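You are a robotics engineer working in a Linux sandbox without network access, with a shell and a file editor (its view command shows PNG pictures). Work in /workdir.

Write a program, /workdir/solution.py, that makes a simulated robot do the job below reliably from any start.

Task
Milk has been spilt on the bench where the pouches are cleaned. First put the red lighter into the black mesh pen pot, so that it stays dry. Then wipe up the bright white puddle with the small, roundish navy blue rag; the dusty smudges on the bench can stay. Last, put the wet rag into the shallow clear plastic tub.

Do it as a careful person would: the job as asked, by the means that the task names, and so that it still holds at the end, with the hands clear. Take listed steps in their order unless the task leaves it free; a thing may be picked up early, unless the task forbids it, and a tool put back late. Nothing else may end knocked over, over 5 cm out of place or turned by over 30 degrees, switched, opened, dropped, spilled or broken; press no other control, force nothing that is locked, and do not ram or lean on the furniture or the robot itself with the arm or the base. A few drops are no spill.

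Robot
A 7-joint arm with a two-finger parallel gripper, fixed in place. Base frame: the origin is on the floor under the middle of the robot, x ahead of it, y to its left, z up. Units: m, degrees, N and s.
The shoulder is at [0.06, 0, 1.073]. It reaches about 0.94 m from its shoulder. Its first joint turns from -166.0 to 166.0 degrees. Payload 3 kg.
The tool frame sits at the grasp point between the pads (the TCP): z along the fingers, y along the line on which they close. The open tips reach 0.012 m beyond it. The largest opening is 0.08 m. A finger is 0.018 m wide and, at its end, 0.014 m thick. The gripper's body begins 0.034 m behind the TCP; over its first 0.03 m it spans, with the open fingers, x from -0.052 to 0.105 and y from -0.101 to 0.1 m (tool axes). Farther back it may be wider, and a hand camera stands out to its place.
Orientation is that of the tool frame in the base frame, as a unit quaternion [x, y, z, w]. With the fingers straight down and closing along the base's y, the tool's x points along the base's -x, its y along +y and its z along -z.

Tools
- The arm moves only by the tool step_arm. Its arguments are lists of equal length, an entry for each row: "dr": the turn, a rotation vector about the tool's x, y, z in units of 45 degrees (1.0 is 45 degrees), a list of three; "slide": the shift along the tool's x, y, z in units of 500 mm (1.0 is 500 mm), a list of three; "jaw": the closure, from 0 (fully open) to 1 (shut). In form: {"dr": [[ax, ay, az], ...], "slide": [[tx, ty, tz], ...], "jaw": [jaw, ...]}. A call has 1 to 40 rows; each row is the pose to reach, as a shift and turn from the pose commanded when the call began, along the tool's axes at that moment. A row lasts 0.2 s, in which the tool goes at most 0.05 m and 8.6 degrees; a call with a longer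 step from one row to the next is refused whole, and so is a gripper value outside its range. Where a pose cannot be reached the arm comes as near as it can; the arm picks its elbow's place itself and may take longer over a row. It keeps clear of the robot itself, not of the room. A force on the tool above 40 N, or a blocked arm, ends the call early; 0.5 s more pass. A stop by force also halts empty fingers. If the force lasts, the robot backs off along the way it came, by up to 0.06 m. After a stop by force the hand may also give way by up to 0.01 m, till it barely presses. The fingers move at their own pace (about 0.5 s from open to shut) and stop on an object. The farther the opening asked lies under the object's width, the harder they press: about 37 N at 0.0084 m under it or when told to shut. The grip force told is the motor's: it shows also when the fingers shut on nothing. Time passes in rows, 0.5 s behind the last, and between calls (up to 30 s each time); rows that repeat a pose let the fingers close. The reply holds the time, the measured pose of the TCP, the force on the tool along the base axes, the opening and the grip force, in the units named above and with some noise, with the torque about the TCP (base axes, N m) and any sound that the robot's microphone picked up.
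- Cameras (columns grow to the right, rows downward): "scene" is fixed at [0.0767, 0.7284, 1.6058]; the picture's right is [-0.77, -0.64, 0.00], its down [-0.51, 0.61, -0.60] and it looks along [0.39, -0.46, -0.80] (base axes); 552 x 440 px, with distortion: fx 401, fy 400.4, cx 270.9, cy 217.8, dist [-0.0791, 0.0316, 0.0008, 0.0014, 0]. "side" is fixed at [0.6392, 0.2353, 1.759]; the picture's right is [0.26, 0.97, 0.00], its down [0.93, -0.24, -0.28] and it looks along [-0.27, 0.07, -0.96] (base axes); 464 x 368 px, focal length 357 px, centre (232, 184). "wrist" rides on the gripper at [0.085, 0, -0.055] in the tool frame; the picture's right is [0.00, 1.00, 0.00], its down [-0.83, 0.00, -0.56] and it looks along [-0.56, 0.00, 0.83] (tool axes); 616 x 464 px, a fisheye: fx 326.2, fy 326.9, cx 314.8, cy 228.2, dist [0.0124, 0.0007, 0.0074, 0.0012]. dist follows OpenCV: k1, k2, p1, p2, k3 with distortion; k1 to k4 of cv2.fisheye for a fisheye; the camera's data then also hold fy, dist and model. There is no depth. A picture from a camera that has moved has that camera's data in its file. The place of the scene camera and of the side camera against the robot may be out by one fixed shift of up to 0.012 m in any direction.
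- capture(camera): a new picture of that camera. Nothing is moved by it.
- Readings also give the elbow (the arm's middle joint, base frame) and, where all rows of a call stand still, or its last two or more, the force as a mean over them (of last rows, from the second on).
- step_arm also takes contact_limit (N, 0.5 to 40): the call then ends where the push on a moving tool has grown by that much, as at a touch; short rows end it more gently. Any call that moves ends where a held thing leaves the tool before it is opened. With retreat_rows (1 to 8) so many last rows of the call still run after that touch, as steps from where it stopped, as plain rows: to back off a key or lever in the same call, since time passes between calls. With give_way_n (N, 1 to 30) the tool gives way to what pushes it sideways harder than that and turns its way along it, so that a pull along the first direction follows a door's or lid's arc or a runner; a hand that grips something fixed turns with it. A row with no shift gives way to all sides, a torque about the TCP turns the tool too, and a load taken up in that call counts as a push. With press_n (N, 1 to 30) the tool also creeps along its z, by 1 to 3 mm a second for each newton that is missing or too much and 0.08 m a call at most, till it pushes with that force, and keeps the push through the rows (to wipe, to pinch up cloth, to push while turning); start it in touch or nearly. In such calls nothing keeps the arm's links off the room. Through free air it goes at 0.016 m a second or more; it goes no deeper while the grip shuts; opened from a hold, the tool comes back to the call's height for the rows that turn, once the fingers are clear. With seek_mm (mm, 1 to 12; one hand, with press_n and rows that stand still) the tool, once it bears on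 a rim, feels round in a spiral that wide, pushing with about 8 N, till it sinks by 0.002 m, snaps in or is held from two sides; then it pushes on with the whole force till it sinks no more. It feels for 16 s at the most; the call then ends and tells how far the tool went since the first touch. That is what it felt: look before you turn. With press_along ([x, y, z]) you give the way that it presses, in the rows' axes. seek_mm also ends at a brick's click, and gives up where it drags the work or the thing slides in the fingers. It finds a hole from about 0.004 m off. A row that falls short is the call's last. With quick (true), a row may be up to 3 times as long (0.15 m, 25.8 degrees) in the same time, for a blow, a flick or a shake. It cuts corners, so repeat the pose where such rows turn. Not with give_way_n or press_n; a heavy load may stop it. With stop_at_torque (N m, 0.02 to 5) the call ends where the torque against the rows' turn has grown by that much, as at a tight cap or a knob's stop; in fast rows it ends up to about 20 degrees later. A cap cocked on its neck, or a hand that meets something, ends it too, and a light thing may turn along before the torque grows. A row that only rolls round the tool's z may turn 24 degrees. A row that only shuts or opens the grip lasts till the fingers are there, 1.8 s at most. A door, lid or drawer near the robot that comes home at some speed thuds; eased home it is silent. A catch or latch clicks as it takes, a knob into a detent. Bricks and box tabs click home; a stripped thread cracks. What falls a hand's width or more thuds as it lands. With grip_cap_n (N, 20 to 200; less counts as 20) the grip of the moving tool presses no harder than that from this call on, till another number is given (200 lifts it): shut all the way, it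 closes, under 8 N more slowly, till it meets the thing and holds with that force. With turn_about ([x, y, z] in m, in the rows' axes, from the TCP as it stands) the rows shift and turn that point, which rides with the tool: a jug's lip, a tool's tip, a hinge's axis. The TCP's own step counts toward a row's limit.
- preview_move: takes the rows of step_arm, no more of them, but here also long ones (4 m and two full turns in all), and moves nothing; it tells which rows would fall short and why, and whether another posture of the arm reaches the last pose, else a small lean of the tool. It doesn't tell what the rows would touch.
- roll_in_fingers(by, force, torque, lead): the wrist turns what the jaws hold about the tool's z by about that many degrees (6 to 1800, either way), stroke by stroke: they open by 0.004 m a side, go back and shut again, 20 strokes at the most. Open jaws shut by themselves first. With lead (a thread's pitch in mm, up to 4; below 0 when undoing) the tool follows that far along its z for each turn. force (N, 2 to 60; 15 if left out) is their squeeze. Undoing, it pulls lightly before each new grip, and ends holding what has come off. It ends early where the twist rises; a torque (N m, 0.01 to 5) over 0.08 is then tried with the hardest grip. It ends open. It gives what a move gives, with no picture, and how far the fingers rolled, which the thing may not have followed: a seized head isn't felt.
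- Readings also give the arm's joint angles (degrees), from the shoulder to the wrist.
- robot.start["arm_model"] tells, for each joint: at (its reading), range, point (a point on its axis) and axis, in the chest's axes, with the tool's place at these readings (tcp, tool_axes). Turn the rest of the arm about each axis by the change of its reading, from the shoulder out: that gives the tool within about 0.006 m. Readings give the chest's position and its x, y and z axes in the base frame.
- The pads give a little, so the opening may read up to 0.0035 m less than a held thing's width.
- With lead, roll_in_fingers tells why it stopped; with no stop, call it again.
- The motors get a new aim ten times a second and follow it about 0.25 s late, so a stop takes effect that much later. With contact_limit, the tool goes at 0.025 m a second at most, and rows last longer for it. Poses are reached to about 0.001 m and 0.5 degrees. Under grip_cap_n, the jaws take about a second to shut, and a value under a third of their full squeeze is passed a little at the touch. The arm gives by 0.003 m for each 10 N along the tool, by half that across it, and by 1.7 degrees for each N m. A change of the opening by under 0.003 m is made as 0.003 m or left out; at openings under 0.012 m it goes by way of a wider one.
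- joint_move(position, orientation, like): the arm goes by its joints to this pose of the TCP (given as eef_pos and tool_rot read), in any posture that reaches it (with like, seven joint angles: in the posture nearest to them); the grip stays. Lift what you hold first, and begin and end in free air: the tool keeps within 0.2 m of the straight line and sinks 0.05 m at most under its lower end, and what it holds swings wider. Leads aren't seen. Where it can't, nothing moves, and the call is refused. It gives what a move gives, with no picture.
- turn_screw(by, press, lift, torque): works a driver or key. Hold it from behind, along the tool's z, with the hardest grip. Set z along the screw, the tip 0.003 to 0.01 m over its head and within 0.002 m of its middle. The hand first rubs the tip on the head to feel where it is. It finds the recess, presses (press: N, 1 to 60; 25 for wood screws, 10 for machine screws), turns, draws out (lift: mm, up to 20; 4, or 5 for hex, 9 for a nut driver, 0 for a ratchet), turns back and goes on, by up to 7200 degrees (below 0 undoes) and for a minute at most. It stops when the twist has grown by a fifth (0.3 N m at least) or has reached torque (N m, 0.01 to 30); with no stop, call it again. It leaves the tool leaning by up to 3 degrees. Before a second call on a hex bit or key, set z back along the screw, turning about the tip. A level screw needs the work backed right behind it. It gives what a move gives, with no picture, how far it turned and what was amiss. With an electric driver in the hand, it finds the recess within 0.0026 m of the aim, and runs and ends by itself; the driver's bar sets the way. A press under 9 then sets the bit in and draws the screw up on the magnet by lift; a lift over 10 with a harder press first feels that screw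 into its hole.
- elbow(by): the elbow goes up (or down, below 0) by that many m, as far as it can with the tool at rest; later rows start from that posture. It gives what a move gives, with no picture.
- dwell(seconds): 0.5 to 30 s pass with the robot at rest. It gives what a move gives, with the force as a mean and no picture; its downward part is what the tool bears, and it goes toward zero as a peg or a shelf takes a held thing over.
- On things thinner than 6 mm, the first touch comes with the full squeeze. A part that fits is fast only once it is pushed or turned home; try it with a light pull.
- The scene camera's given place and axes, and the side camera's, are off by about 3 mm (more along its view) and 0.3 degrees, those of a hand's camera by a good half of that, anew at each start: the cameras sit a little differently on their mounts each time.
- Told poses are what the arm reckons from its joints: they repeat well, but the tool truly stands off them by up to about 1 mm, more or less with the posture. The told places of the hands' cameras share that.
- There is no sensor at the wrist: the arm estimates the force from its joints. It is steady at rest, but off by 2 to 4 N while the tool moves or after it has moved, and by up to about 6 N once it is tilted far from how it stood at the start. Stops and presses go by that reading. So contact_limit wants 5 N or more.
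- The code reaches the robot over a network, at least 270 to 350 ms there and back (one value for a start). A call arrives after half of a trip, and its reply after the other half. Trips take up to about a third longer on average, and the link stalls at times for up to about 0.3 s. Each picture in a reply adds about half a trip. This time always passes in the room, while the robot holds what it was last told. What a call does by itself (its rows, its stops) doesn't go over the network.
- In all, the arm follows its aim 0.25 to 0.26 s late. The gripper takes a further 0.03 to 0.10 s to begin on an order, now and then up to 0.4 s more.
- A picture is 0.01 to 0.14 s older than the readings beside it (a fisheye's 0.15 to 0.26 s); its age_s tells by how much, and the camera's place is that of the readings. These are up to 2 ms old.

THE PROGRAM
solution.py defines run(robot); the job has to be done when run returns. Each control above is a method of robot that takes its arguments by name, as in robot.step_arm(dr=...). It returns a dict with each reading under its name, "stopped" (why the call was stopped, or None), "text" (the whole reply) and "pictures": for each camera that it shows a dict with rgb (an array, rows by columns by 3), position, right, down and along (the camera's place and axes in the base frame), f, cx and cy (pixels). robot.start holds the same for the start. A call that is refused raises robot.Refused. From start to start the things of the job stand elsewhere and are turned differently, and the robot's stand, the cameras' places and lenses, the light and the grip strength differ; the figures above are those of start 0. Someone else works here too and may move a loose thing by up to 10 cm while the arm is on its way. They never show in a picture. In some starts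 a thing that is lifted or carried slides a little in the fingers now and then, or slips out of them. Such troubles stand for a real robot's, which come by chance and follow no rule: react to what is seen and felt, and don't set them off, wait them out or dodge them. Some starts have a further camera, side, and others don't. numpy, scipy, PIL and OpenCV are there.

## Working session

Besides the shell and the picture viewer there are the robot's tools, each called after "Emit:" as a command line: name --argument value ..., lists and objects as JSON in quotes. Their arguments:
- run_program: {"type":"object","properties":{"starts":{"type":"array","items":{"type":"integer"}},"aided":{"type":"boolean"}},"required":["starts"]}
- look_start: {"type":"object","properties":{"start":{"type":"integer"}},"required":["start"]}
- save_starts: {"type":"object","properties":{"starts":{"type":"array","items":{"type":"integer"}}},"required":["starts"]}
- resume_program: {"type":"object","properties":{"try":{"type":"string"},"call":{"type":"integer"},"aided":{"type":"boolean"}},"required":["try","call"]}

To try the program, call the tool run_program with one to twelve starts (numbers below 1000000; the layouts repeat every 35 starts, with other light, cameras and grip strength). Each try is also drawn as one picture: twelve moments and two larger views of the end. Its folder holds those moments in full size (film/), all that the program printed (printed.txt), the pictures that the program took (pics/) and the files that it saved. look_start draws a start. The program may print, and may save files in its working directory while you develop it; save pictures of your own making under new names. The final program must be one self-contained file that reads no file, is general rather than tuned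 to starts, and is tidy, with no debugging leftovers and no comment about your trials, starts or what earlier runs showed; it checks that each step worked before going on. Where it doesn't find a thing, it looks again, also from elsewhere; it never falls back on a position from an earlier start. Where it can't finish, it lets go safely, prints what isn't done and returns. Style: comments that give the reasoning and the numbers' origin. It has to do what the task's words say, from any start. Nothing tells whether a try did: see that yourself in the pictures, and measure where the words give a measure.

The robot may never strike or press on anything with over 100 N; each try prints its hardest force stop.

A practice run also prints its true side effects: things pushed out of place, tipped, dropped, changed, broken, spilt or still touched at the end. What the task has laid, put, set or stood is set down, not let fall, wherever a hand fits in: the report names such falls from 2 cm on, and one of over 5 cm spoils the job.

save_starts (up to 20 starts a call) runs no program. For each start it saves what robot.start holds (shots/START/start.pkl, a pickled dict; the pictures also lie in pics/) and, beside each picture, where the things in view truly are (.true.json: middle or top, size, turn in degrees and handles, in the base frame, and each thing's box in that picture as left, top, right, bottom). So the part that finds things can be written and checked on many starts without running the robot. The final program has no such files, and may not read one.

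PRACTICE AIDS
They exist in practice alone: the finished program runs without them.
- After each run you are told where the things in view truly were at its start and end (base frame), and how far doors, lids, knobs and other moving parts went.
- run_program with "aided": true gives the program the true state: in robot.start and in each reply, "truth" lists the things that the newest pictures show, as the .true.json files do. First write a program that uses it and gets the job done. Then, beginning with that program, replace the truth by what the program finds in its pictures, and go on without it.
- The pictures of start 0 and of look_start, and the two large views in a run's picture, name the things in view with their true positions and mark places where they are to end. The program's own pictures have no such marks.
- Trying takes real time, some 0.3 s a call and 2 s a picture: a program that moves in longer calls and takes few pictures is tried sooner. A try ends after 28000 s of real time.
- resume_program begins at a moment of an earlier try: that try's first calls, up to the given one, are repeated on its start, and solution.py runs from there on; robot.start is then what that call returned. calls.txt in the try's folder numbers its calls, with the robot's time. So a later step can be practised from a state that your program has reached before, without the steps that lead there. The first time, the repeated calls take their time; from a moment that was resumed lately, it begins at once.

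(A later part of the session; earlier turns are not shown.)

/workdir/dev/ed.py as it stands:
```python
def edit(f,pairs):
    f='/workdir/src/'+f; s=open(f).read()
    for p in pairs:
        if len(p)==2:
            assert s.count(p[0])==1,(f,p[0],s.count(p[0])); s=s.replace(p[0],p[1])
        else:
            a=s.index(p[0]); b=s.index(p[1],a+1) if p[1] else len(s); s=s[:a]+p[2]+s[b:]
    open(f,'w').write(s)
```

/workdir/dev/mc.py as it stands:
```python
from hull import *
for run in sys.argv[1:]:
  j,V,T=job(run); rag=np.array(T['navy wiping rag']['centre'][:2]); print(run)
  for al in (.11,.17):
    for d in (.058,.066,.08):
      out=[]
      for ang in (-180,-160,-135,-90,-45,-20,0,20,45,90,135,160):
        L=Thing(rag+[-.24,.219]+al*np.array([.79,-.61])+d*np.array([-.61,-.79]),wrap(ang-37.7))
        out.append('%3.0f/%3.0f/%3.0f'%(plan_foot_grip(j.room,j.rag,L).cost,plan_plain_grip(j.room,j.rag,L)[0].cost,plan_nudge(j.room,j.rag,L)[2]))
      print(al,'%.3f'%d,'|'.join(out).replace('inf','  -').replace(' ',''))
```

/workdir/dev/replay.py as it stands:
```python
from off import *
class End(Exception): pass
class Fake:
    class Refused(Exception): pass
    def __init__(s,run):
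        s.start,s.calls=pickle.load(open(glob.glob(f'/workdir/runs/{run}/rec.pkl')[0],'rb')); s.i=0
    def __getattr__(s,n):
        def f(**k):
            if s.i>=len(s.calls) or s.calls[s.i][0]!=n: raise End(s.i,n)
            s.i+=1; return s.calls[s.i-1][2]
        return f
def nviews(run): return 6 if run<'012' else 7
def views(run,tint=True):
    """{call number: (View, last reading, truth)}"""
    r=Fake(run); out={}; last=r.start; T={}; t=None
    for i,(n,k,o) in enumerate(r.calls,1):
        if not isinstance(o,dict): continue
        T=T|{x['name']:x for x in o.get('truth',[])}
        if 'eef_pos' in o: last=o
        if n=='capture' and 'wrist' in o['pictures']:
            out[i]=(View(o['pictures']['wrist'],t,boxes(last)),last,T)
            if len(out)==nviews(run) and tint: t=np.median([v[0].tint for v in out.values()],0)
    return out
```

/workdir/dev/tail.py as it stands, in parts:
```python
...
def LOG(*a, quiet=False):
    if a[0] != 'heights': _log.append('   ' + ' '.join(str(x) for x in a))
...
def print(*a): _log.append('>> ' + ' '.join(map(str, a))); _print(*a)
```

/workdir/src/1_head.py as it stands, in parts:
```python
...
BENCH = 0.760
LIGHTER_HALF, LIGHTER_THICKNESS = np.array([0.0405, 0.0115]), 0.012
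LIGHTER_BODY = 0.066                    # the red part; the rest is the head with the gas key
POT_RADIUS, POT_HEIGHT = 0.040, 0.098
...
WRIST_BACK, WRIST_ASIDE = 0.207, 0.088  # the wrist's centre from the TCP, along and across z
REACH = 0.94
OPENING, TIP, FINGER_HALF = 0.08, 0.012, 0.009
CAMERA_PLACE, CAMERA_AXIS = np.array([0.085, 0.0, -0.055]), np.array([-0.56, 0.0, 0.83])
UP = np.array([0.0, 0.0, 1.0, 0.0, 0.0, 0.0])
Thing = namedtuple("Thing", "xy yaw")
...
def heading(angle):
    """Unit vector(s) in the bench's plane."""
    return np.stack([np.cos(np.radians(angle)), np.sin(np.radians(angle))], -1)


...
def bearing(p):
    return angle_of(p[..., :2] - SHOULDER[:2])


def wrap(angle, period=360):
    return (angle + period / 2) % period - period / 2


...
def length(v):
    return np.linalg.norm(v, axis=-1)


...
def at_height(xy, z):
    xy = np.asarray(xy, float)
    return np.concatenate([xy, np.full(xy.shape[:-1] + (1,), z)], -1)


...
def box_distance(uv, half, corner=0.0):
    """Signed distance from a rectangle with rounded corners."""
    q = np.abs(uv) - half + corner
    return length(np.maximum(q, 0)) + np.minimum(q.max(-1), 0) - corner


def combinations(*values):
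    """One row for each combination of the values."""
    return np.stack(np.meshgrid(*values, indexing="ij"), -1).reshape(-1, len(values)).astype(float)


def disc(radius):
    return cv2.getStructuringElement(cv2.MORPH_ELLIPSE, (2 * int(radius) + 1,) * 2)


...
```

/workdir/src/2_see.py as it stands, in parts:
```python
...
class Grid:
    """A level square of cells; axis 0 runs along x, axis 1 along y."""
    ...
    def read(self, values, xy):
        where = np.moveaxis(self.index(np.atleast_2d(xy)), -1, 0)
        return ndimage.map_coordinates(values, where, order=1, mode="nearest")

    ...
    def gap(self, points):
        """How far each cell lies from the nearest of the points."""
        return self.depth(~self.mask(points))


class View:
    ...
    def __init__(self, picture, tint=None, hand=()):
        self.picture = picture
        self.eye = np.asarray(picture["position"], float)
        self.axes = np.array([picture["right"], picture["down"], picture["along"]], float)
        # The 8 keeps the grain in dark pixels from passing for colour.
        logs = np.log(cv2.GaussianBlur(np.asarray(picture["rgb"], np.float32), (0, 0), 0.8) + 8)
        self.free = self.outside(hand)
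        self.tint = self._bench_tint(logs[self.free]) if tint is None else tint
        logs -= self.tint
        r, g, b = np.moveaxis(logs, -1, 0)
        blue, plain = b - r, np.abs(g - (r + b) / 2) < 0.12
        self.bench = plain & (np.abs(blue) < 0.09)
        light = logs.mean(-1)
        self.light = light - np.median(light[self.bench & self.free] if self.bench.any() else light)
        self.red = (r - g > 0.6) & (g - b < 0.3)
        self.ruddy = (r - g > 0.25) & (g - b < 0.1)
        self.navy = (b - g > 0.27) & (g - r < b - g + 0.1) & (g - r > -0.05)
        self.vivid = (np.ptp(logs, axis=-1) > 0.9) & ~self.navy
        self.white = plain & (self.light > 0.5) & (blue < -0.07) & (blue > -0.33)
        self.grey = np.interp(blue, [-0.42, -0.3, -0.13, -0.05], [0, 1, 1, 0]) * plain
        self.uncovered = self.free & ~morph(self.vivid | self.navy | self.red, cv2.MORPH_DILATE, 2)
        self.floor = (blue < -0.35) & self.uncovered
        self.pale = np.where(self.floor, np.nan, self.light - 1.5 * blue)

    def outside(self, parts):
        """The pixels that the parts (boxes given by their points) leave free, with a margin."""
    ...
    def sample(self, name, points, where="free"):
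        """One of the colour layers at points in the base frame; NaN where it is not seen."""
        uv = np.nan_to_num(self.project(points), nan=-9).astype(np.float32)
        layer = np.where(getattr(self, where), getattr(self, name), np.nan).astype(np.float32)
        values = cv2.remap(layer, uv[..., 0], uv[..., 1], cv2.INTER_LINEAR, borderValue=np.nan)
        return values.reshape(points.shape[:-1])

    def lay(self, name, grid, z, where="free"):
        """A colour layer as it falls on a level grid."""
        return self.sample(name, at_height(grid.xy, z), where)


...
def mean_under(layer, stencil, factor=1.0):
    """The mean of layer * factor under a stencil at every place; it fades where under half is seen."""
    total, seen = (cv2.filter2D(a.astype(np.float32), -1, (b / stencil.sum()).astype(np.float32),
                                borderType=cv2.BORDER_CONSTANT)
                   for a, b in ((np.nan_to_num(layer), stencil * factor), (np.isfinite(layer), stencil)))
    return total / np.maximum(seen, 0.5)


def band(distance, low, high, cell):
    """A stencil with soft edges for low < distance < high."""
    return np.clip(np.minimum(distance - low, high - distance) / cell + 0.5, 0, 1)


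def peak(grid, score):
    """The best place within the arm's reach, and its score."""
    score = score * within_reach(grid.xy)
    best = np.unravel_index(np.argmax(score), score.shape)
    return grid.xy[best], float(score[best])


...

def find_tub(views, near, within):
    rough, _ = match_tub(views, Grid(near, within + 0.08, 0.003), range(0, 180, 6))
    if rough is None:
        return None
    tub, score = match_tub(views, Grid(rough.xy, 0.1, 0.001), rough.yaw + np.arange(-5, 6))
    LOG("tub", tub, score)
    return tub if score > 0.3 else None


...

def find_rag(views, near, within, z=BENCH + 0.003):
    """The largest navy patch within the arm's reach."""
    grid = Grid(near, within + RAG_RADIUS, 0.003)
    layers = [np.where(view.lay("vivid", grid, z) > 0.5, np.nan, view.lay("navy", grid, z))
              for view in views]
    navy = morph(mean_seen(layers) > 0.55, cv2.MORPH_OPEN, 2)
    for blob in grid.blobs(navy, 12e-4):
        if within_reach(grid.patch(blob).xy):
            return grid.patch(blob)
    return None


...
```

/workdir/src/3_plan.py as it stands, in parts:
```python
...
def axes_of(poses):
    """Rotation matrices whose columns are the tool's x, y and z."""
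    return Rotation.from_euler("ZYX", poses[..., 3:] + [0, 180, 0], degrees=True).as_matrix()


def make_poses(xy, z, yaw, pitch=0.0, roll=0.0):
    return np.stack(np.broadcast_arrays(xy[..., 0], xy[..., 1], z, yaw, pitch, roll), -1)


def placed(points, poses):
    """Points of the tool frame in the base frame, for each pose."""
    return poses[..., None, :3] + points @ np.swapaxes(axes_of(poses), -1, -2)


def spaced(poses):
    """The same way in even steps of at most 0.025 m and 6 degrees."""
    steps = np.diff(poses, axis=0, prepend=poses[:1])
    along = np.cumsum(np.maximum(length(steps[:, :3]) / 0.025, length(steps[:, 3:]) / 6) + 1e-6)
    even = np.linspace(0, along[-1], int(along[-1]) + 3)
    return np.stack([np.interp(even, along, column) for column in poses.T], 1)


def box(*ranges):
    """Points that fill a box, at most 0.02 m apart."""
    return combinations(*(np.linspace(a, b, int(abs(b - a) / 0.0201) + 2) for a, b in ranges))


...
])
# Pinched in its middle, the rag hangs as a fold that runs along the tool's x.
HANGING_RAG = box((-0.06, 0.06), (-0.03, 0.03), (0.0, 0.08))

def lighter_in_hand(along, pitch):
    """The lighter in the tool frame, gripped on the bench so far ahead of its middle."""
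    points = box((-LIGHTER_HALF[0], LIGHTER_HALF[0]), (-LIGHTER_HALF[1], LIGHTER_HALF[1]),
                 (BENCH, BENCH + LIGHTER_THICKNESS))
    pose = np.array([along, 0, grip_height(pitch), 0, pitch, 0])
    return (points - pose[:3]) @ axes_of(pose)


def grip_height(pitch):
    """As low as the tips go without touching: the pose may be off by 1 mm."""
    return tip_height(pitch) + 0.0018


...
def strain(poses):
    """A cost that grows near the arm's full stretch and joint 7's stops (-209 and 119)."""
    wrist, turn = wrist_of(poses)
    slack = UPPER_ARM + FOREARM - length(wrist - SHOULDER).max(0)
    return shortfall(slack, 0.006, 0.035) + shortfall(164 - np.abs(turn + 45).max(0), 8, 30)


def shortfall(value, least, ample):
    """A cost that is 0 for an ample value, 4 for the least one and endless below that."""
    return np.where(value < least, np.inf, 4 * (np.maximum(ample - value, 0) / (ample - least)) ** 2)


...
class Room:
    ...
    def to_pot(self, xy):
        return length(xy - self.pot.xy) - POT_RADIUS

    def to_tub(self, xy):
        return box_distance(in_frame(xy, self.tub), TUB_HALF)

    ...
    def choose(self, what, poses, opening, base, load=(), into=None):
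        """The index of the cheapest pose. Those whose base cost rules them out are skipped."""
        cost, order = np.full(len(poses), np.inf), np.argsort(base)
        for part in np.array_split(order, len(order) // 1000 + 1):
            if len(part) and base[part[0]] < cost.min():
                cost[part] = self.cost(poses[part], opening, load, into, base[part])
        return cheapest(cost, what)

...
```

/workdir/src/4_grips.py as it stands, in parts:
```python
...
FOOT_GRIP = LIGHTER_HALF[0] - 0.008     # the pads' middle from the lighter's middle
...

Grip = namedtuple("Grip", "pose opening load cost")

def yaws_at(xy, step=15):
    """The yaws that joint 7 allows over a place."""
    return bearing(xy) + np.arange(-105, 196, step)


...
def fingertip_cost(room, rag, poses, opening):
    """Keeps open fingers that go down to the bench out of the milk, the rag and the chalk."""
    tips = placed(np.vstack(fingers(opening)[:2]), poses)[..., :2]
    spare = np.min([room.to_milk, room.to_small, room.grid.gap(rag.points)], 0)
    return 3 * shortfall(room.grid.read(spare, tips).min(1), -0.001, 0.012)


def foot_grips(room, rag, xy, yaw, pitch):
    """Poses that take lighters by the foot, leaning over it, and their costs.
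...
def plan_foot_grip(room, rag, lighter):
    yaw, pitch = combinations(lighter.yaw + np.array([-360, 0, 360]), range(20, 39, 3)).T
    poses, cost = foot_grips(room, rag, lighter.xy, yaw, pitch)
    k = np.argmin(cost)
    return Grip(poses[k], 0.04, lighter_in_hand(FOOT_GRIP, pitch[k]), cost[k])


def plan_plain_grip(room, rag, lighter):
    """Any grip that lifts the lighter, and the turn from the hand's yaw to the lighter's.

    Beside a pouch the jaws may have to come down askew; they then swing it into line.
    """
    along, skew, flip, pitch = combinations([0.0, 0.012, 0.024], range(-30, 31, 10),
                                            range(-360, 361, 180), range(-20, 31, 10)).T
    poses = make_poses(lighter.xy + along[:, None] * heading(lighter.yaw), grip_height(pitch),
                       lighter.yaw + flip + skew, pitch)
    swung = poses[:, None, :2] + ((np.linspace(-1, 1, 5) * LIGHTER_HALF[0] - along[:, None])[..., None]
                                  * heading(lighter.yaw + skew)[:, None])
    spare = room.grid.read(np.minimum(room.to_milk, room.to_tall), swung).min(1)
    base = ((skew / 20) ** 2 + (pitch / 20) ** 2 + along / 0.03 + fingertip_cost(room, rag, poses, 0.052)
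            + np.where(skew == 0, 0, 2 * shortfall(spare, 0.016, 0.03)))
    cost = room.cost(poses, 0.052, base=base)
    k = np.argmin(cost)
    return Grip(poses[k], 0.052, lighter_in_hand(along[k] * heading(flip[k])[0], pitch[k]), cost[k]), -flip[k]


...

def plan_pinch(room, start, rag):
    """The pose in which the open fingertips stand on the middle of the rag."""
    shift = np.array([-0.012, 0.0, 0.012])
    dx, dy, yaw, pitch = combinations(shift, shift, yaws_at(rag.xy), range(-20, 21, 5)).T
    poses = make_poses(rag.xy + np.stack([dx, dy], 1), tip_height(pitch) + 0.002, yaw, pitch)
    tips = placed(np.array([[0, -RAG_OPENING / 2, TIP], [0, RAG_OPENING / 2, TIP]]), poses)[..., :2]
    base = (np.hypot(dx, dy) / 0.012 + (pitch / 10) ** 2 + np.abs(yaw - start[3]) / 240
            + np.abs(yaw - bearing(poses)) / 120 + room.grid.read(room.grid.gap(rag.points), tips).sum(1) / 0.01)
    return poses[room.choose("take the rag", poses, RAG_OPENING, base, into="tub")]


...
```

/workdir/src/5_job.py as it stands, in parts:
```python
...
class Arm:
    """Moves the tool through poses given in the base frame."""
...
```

```bash
cd /workdir/dev && python - <<'E'
from ed import edit
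edit('1_head.py',[("REACH = 0.94\n","REACH = 0.88                            # with the hand leaning by no more than 30 degrees\n")])
edit('2_see.py',[("def find_tub(",'''def rim_is_at(view, pot):
    """Whether a close, slanting view shows a dark ring just where the pot's rim should be."""
    grid = Grid(pot.xy, 0.075, 0.001)
    edge = length(Grid((0, 0), 0.055, grid.cell).xy) - POT_RADIUS
    light = view.lay("light", grid, BENCH + POT_HEIGHT - 0.003, "uncovered")
    # How much darker than both of its sides each narrow stripe is.
    stripes = np.minimum(cv2.morphologyEx(np.nan_to_num(light), cv2.MORPH_CLOSE, disc(6)) - light, 0.5) / 0.5
    score = (mean_under(stripes, band(edge, -0.002, 0.001, grid.cell))
             - mean_under(stripes, band(edge, 0.004, 0.008, grid.cell)))
    xy, score = peak(grid, score * (length(grid.xy - pot.xy) < 0.025))
    LOG("rim", xy - pot.xy, score)
    return score > 0.3 and length(xy - pot.xy) < 0.008


def find_tub('''),
("def find_rag(",'''def find_held_lighter(view, pose, hold):
    """How the lighter really lies in the fingers: the hold whose outline best fits the red."""
    face = Grid((0, 0), 0.04, 0.001).xy
    edge = box_distance(face, [LIGHTER_BODY / 2, LIGHTER_HALF[1]])
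    chosen = (np.abs(edge) < 0.003) & (np.indices(edge.shape).sum(0) % 5 == 0)
    face, sign = at_height(face[chosen] + [LIGHTER_HALF[0] - LIGHTER_BODY / 2, 0], BENCH + LIGHTER_THICKNESS), -np.sign(edge[chosen])
    steps = combinations(*[np.linspace(-1, 1, 5)] * 3, [0], np.linspace(-1, 1, 9), [0]) * [0.012, 0.003, 0.008, 0, 60, 0]
    for scale in 0.6 ** np.arange(6):
        holds = hold + scale * steps
        red = view.sample("red", placed((face - holds[:, None, :3]) @ axes_of(holds), pose), "whole")
        score = np.nan_to_num(red) @ sign / (sign > 0).sum()
        hold = holds[np.argmax(score)]
    LOG("hold", hold, score.max())
    return hold if score.max() > 0.5 else None


def find_rag('''),
("        self.free = self.outside(hand)\n","        self.whole, self.free = self.outside([]), self.outside(hand)\n")])
E
cat > t3.py <<'E'
from replay import *
for run in [f'012_start{s}' for s in (5,7,3,13,15,2,4,6,8,9,12,14)]+[f'011_start{s}' for s in (1,5,7,10,11,19)]:
    W=views(run); n=0; s=int(run[9:])
    for i,(v,o,T) in W.items():
        if 0.015<o['grip_width']<0.028 and abs(o['eef_pos'][2]-0.958)<0.008 and n<(3 if s==2 else 2 if s==7 else 1):
            n+=1; c=np.array(T['pen pot']['centre'][:2]); ok=rim_is_at(v,Thing(c,0)); d,sc=LAST['rim'][-1]
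            fp=[(rim_is_at(v,Thing(c+r*heading(a),0)),LAST['rim'][-1][1]) for r in (.015,.03,.05,.08) for a in range(0,360,45)]
            class R: start=o
            pose=Arm(R).pose; L=T['gas lighter']; t=time.time()
            h=find_held_lighter(v,pose,np.array([FOOT_GRIP,0,.7768,0,33,0])); h,hs=LAST['hold'][-1]
            mid=placed((np.array([[0,0,.766]])-h[:3])@axes_of(h),pose)[0]
            print(run,i,ok,np.round(d*1000),round(sc,2),'fp',sum(f for f,_ in fp),round(max(x for _,x in fp[16:]),2),'| hold',np.round((h[:3]-[0,0,.76])*1000),'tilt %.0f vs %d score %.2f'%(h[4]-pose[4],L['tilt'],hs),np.round((mid-L['centre'])*1000),'%.1fs'%(time.time()-t))
E
python t3.py
```

```text
012_start5 60 True [0. 1.] 0.57 fp 0 0.14 | hold [32.  1. 22.] tilt 76 vs 75 score 0.99 [-5. -4. -0.] 0.2s
012_start7 23 False [-8.  2.] 0.54 fp 1 0.44 | hold [34.  0. 16.] tilt 76 vs 70 score 0.93 [ 2. -0. -2.] 0.2s
012_start7 29 True [-7.  2.] 0.89 fp 0 0.13 | hold [35.  0. 16.] tilt 79 vs 74 score 0.93 [ 1. -0. -2.] 0.2s
012_start3 22 True [1. 0.] 0.81 fp 0 0.3 | hold [31.  1. 21.] tilt 74 vs 71 score 0.80 [ 1.  7. -2.] 0.2s
012_start13 22 True [1. 4.] 0.74 fp 0 0.25 | hold [30.  2. 26.] tilt 69 vs 71 score 0.91 [ 0.  9. -0.] 0.2s
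012_start15 22 True [0. 0.] 0.62 fp 0 0.18 | hold [30. -1. 23.] tilt 69 vs 71 score 0.96 [-5. -3.  1.] 0.2s
012_start2 56 True [ 3. -2.] 0.63 fp 0 0.16 | hold [47. -2. 29.] tilt 95 vs 97 score 0.98 [-6.  0. -1.] 0.2s
012_start2 63 True [ 3. -2.] 0.61 fp 0 0.18 | hold [48. -2. 24.] tilt 105 vs 105 score 0.87 [-3. -1.  0.] 0.1s
012_start2 70 True [ 2. -2.] 0.58 fp 0 0.18 | hold [ 4. -2. 19.] tilt 14 vs 155 score 0.46 [ 48. -14.   4.] 0.3s
012_start4 35 True [3. 3.] 0.5 fp 0 0.2 | hold [34.  3. 28.] tilt 75 vs 72 score 0.89 [-8.  8. -6.] 0.1s
012_start6 29 True [1. 1.] 0.63 fp 0 0.25 | hold [31.  0. 27.] tilt 68 vs 71 score 0.95 [-9.  1. -1.] 0.2s
012_start8 29 True [4. 1.] 0.62 fp 0 0.2 | hold [31. -1. 22.] tilt 71 vs 75 score 0.95 [-1. -2.  0.] 0.2s
012_start9 35 True [4. 0.] 0.57 fp 0 0.15 | hold [32.  2. 23.] tilt 72 vs 71 score 0.99 [-3.  4. -2.] 0.1s
012_start12 22 True [5. 2.] 0.63 fp 0 0.18 | hold [32.  1. 20.] tilt 71 vs 70 score 0.93 [-4.  2. -3.] 0.2s
012_start14 52 True [0. 1.] 0.39 fp 0 0.14 | hold [34.  0. 18.] tilt 77 vs 71 score 0.76 [-5.  5. -2.] 0.2s
011_start1 21 True [1. 2.] 0.76 fp 0 0.26 | hold [32. -1. 28.] tilt 75 vs 75 score 0.85 [ 9.  2. -2.] 0.2s
011_start5 20 True [1. 2.] 0.51 fp 0 0.16 | hold [32.  1. 22.] tilt 77 vs 75 score 0.97 [-6.  4.  0.] 0.2s
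011_start7 69 True [-1. -7.] 0.52 fp 0 0.24 | hold [31.  0. 22.] tilt 65 vs 71 score 0.88 [-0.  1. -1.] 0.2s
011_start10 20 True [1. 3.] 0.63 fp 0 0.14 | hold [33.  2. 29.] tilt 67 vs 71 score 0.64 [-0. 11.  0.] 0.2s
011_start11 33 True [-1. -1.] 0.64 fp 0 0.26 | hold [35. -0. 14.] tilt 84 vs 71 score 0.79 [-3.  4.  0.] 0.2s
011_start19 20 True [-1. -2.] 0.67 fp 0 0.2 | hold [32. -2. 28.] tilt 69 vs 71 score 0.98 [-9. -2. -1.] 0.2s
```

```bash
cd /workdir/dev && python - <<'E'
from ed import edit
edit('2_see.py',[("length(xy - pot.xy) < 0.008","length(xy - pot.xy) < 0.012"),
("def find_held_lighter(","def find_rag(",'''def find_hold(view, pose, hold):
    """How the lighter now lies in the fingers: the hold, near a given one, that best fits the red."""
    face = Grid((0, 0), 0.04, 0.0005).xy.reshape(-1, 2)[::6]
    edge = box_distance(face, [LIGHTER_BODY / 2, LIGHTER_HALF[1]])
    face, sign = face[np.abs(edge) < 0.003], -np.sign(edge[np.abs(edge) < 0.003].round(6))
    face = at_height(face + [LIGHTER_HALF[0] - LIGHTER_BODY / 2, 0], BENCH + LIGHTER_THICKNESS / 2)
    steps = combinations(*(np.linspace(-r, r, 5) for r in (0.012, 0.003, 0.008)), [0], range(-60, 61, 15), [0])
    for scale in 0.6 ** np.arange(6):
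        holds = hold + scale * steps
        red = view.sample("red", placed(in_tool(face, holds), pose), "whole")
        score = np.nan_to_num(red) @ sign / (sign > 0).sum()
        hold = holds[np.argmax(score)]
    LOG("hold", hold, score.max())
    return hold if score.max() > 0.55 else None


''')])
edit('3_plan.py',[("def spaced(",'''def in_tool(points, poses):
    """Points of the base frame in the tool frame, for each pose."""
    return (points - poses[..., None, :3]) @ axes_of(poses)


def spaced('''),
("def lighter_in_hand(","def grip_height",'''def hold_at(along, pitch):
    """A hold is the hand's pose at a lighter that lies at the origin with its foot towards x."""
    return np.array([along, 0, grip_height(pitch), 0, pitch, 0])


'''),
("# Pinched in its middle","LYING_LIGHTER = box(*zip(-LIGHTER_HALF, LIGHTER_HALF), (BENCH, BENCH + LIGHTER_THICKNESS))\nLIGHTER_HEAD = np.array([[-LIGHTER_HALF[0], 0, BENCH + LIGHTER_THICKNESS / 2]])\n# Pinched in its middle")])
E
sed -i 's/find_held_lighter/find_hold/' t3.py; python t3.py | cut -d'|' -f2 | paste - - 
```

```text
 hold [32.  0. 16.] tilt 76 vs 75 score 0.96 [-1.  1.  2.] 0.7s	 hold [33.  1. 10.] tilt 71 vs 70 score 0.92 [-6.  2.  1.] 0.7s
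 hold [34.  0. 11.] tilt 74 vs 74 score 0.92 [-6.  2.  1.] 0.7s	 hold [29.  1. 16.] tilt 72 vs 71 score 0.81 [2. 2. 1.] 0.6s
 hold [31.  2. 19.] tilt 70 vs 71 score 0.90 [1. 3. 1.] 0.6s	 hold [30. -1. 17.] tilt 68 vs 71 score 0.94 [1. 0. 4.] 0.5s
 hold [46. -2. 24.] tilt 93 vs 97 score 0.96 [ 1. -1. -1.] 0.7s	 hold [48. -2. 29.] tilt 98 vs 105 score 0.93 [-3. -1. -3.] 0.7s
 hold [43. -2. 14.] tilt 152 vs 155 score 0.60 [ 7. -3.  5.] 0.7s	 hold [31.  3. 25.] tilt 68 vs 72 score 0.88 [-3.  5. -3.] 0.7s
 hold [31.  0. 21.] tilt 68 vs 71 score 0.95 [-3.  1.  2.] 0.5s	 hold [30. -1. 17.] tilt 69 vs 75 score 0.94 [5. 0. 3.] 0.6s
 hold [30.  3. 18.] tilt 67 vs 71 score 0.96 [3. 1. 1.] 0.6s	 hold [31.  1. 14.] tilt 70 vs 70 score 0.94 [ 2.  1. -0.] 0.6s
 hold [29.  0. 19.] tilt 64 vs 71 score 0.80 [-1.  1.  3.] 0.6s	 hold [30. -1. 23.] tilt 71 vs 75 score 0.88 [2. 1. 1.] 0.6s
 hold [32.  1. 16.] tilt 76 vs 75 score 0.96 [-1.  1.  1.] 0.6s	 hold [32.  0. 15.] tilt 66 vs 71 score 0.88 [-1. -5.  2.] 0.7s
 hold [39.  1. 16.] tilt 82 vs 71 score 0.67 [-0.  7. -1.] 0.7s	 hold [31. -0. 17.] tilt 68 vs 71 score 0.90 [-1. -1.  3.] 0.6s
 hold [32. -2. 21.] tilt 68 vs 71 score 0.96 [-3. -2.  2.] 0.7s	
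```

```bash
cd /workdir/dev && python - <<'E'
from ed import edit
edit('4_grips.py',[('Grip = namedtuple("Grip", "pose opening load cost")','Grip = namedtuple("Grip", "pose opening hold cost")\nNudge = namedtuple("Nudge", "start end cost")'),
("lighter_in_hand(FOOT_GRIP, pitch[k])","hold_at(FOOT_GRIP, 0, pitch[k])"),
("def plan_plain_grip(","def plan_pinch",'''def spine(xy, yaw):
    """Five points along each of the lighters with these middles and yaws."""
    return xy[..., None, :] + np.linspace(-1, 1, 5)[:, None] * LIGHTER_HALF[0] * heading(yaw)[..., None, :]


def plan_plain_grip(room, rag, lighter):
    """Any grip that lifts the lighter.

    Beside a pouch the jaws may have to come down askew; they then swing it into line.
    """
    along, skew, flip, pitch = combinations([0.0, 0.012, 0.024], range(-30, 31, 10),
                                            range(-360, 361, 180), range(-20, 31, 10)).T
    xy, yaw = lighter.xy + along[:, None] * heading(lighter.yaw), lighter.yaw + skew
    poses = make_poses(xy, grip_height(pitch), yaw + flip, pitch)
    swung = spine(xy - along[:, None] * heading(yaw), yaw)
    spare = room.grid.read(np.minimum(room.to_milk, room.to_tall), swung).min(1)
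    cost = (skew / 20) ** 2 + (pitch / 20) ** 2 + along / 0.03 + np.where(skew, 2 * shortfall(spare, 0.016, 0.03), 0)
    openings = np.where(np.abs(skew) > 10, 0.052, 0.04)
    for opening in np.unique(openings):
        same = openings == opening
        cost[same] = room.cost(poses[same], opening, base=cost[same] + fingertip_cost(room, rag, poses[same], opening))
    k = np.argmin(cost)
    return Grip(poses[k], openings[k], hold_at(along[k], flip[k], pitch[k]), cost[k])


def plan_nudge(room, rag, lighter):
    """A sideways push with the shut fingertips after which the lighter can be gripped."""
    spare = np.min([room.to_milk, room.to_small, room.to_edge, room.to_tall, room.to_pot(room.grid.xy)], 0)
    skew, flip, pitch = combinations(range(-30, 31, 10), range(-360, 361, 180), range(-28, 29, 7)).T
    # The tips (0.018 by 0.028 m) come down 0.003 m short of the lighter's flank.
    behind = LIGHTER_HALF[1] + 0.003 + np.abs(heading(skew)) @ [FINGER_HALF, 0.014]
    nudges = []
    for end, side, stroke in combinations([-1, 0, 1], [-1, 1], [0.02, 0.035]):
        way = lighter.yaw + 90 * side
        # Pushed at one end it turns, by about 1 degree a mm, and its middle goes half as far.
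        pushed = Thing(lighter.xy + stroke / (1 + abs(end)) * heading(way), lighter.yaw + 1000 * stroke * end * side)
        xy = lighter.xy + 0.035 * end * heading(lighter.yaw) - behind[:, None] * heading(way)
        poses = make_poses(xy, grip_height(pitch), way + skew + flip, pitch)
        poses[:, :2] -= (axes_of(poses) @ [0, 0, TIP])[:, :2]
        after = (plan_plain_grip(room, rag, pushed).cost / 2
                 + shortfall(room.grid.read(spare, spine(*pushed)).min(), 0.016, 0.03))
        cost = room.cost(poses, 0.0, base=after + (skew / 30) ** 2 + (pitch / 40) ** 2
                         + fingertip_cost(room, rag, poses, 0.0))
        start = poses[np.argmin(cost)]
        nudges.append(Nudge(start, start + np.pad((stroke + 0.003) * heading(way), (0, 4)), cost.min()))
    return min(nudges, key=lambda nudge: nudge.cost)


def plan_relay(room, rag, grip):
    """A pose that lays the held lighter on a dry, open spot, turned to suit the foot grip."""
    spare = np.min([room.to_edge, room.to_milk - 0.01, room.to_small, room.grid.gap(rag.points) + 0.01,
                    room.to_tub(room.grid.xy), room.to_pot(room.grid.xy)], 0)
    shift, load = np.arange(-0.24, 0.25, 0.03), in_tool(LYING_LIGHTER, grip.hold)
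    options = combinations(grip.pose[0] + shift, grip.pose[1] + shift, yaws_at(grip.pose, 20))
    options = options[room.grid.read(spare, options[:, :2]) > 0.05]
    poses = make_poses(options[:, :2], grip.pose[2], options[:, 2], grip.pose[4])
    middle = placed(load, poses).mean(1)[:, :2]
    yaw = bearing(middle) + 45 + wrap(poses[:, 3] - grip.hold[3] - bearing(middle) - 45)
    base = (foot_grips(room, rag, middle, yaw, 35)[1] + shortfall(room.grid.read(spare, middle), 0.045, 0.07)
            + length(poses[:, :2] - grip.pose[:2]) / 0.06 + np.abs(poses[:, 3] - grip.pose[3]) / 120)
    return poses[room.choose("lay the lighter down", poses, 0.04, base, [load])]


def plan_pot_entry(room, start, hold):
    """The poses with the held lighter's head over the pot's middle, and with the fingertips in it.

    The fingertips have only 6 mm of play in the rim, so they go in at its very middle. The
    head may then hang up to 0.026 m aside.
    """
    yaw, pitch = combinations(yaws_at(room.pot.xy), range(-54, 22, 3)).T
    poses = make_poses(room.pot.xy, BENCH + POT_HEIGHT, yaw, pitch)
    head = axes_of(poses) @ in_tool(LIGHTER_HEAD, hold)[0]
    over = poses + 0.03 * UP - np.pad(head, ((0, 0), (0, 3)))
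    poses[:, :2] -= (axes_of(poses) @ [0, 0, 0.003])[:, :2]
    base = (shortfall(-length(head[:, :2]), -0.026, -0.012) + shortfall(-head[:, 2], 0.04, 0.06)
            + np.minimum(strain(over), 4) + (pitch / 30) ** 2 + np.abs(yaw - start[3]) / 120
            + 2 * np.maximum(heading(yaw - bearing(poses))[:, 0], 0) ** 4)  # a straight wrist steers badly
    k = room.choose("reach the pot", poses, 2 * LIGHTER_HALF[1], base, into="pot")
    return over[k], poses[k]


''')])
edit('3_plan.py',[("def hold_at(along, pitch):","def hold_at(along, yaw, pitch):"),("[along, 0, grip_height(pitch), 0, pitch, 0]","[along, 0, grip_height(pitch), yaw, pitch, 0]")])
E
sed -i 's/plan_plain_grip(j.room,j.rag,L)\[0\].cost,plan_nudge(j.room,j.rag,L)\[2\]/plan_plain_grip(j.room,j.rag,L).cost,plan_nudge(j.room,j.rag,L).cost/; s/for al in (.11,.17)/for al in (.11,.135)/' mc.py; time python mc.py 012_start5 012_start4
```

```text
012_start5
0.11 0.058 -/-/7|-/-/8|5/12/2|6/1/12|-/8/3|-/-/5|-/-/7|-/-/10|-/12/3|-/2/14|-/12/3|-/-/5
0.11 0.066 -/-/7|-/15/8|5/7/4|9/1/16|-/3/2|-/11/3|-/-/5|-/-/8|-/8/4|-/1/17|-/5/2|-/-/3
0.11 0.080 -/-/5|-/-/5|10/9/6|13/0/12|-/3/1|-/5/1|-/-/5|-/-/7|-/-/10|-/0/12|-/3/1|-/15/2
0.135 0.058 -/-/6|-/-/4|-/12/2|3/1/7|-/4/2|-/13/5|-/-/6|-/-/4|-/12/2|-/2/10|-/8/2|-/-/5
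0.135 0.066 -/-/5|-/-/4|4/5/1|3/1/3|-/1/1|-/6/2|-/-/4|-/-/4|-/5/1|-/1/4|-/2/1|-/11/2
0.135 0.080 -/-/2|-/10/2|0/3/1|8/0/8|-/1/1|-/3/1|-/-/1|-/14/3|-/3/1|-/0/8|-/1/1|-/5/1
012_start4
0.11 0.058 -/-/7|-/-/13|-/-/6|1/1/16|-/13/6|-/-/5|-/-/7|-/-/-|-/-/6|-/3/21|-/-/7|-/-/5
0.11 0.066 -/-/7|-/-/15|-/12/8|7/1/17|-/5/4|-/16/4|-/-/6|-/-/12|-/15/-|-/1/17|-/7/4|-/-/4
0.11 0.080 -/-/7|-/-/8|15/-/8|11/0/12|-/4/2|-/7/3|-/-/6|-/-/8|-/-/-|-/0/12|-/4/2|-/13/3
0.135 0.058 -/-/6|-/-/5|-/-/2|2/1/11|-/6/2|-/18/4|-/-/6|-/-/6|-/-/3|-/3/13|-/15/2|-/-/4
0.135 0.066 -/-/5|-/-/6|-/11/1|1/1/5|-/3/1|-/9/1|-/-/4|-/-/6|-/11/1|-/1/6|-/4/2|-/-/1
0.135 0.080 -/-/2|-/-/5|-/9/1|7/0/12|-/1/1|-/3/1|-/-/1|-/-/5|-/9/1|-/0/12|-/1/1|-/7/1
real	1m20.976s
user	1m20.453s
sys	0m0.622s
```

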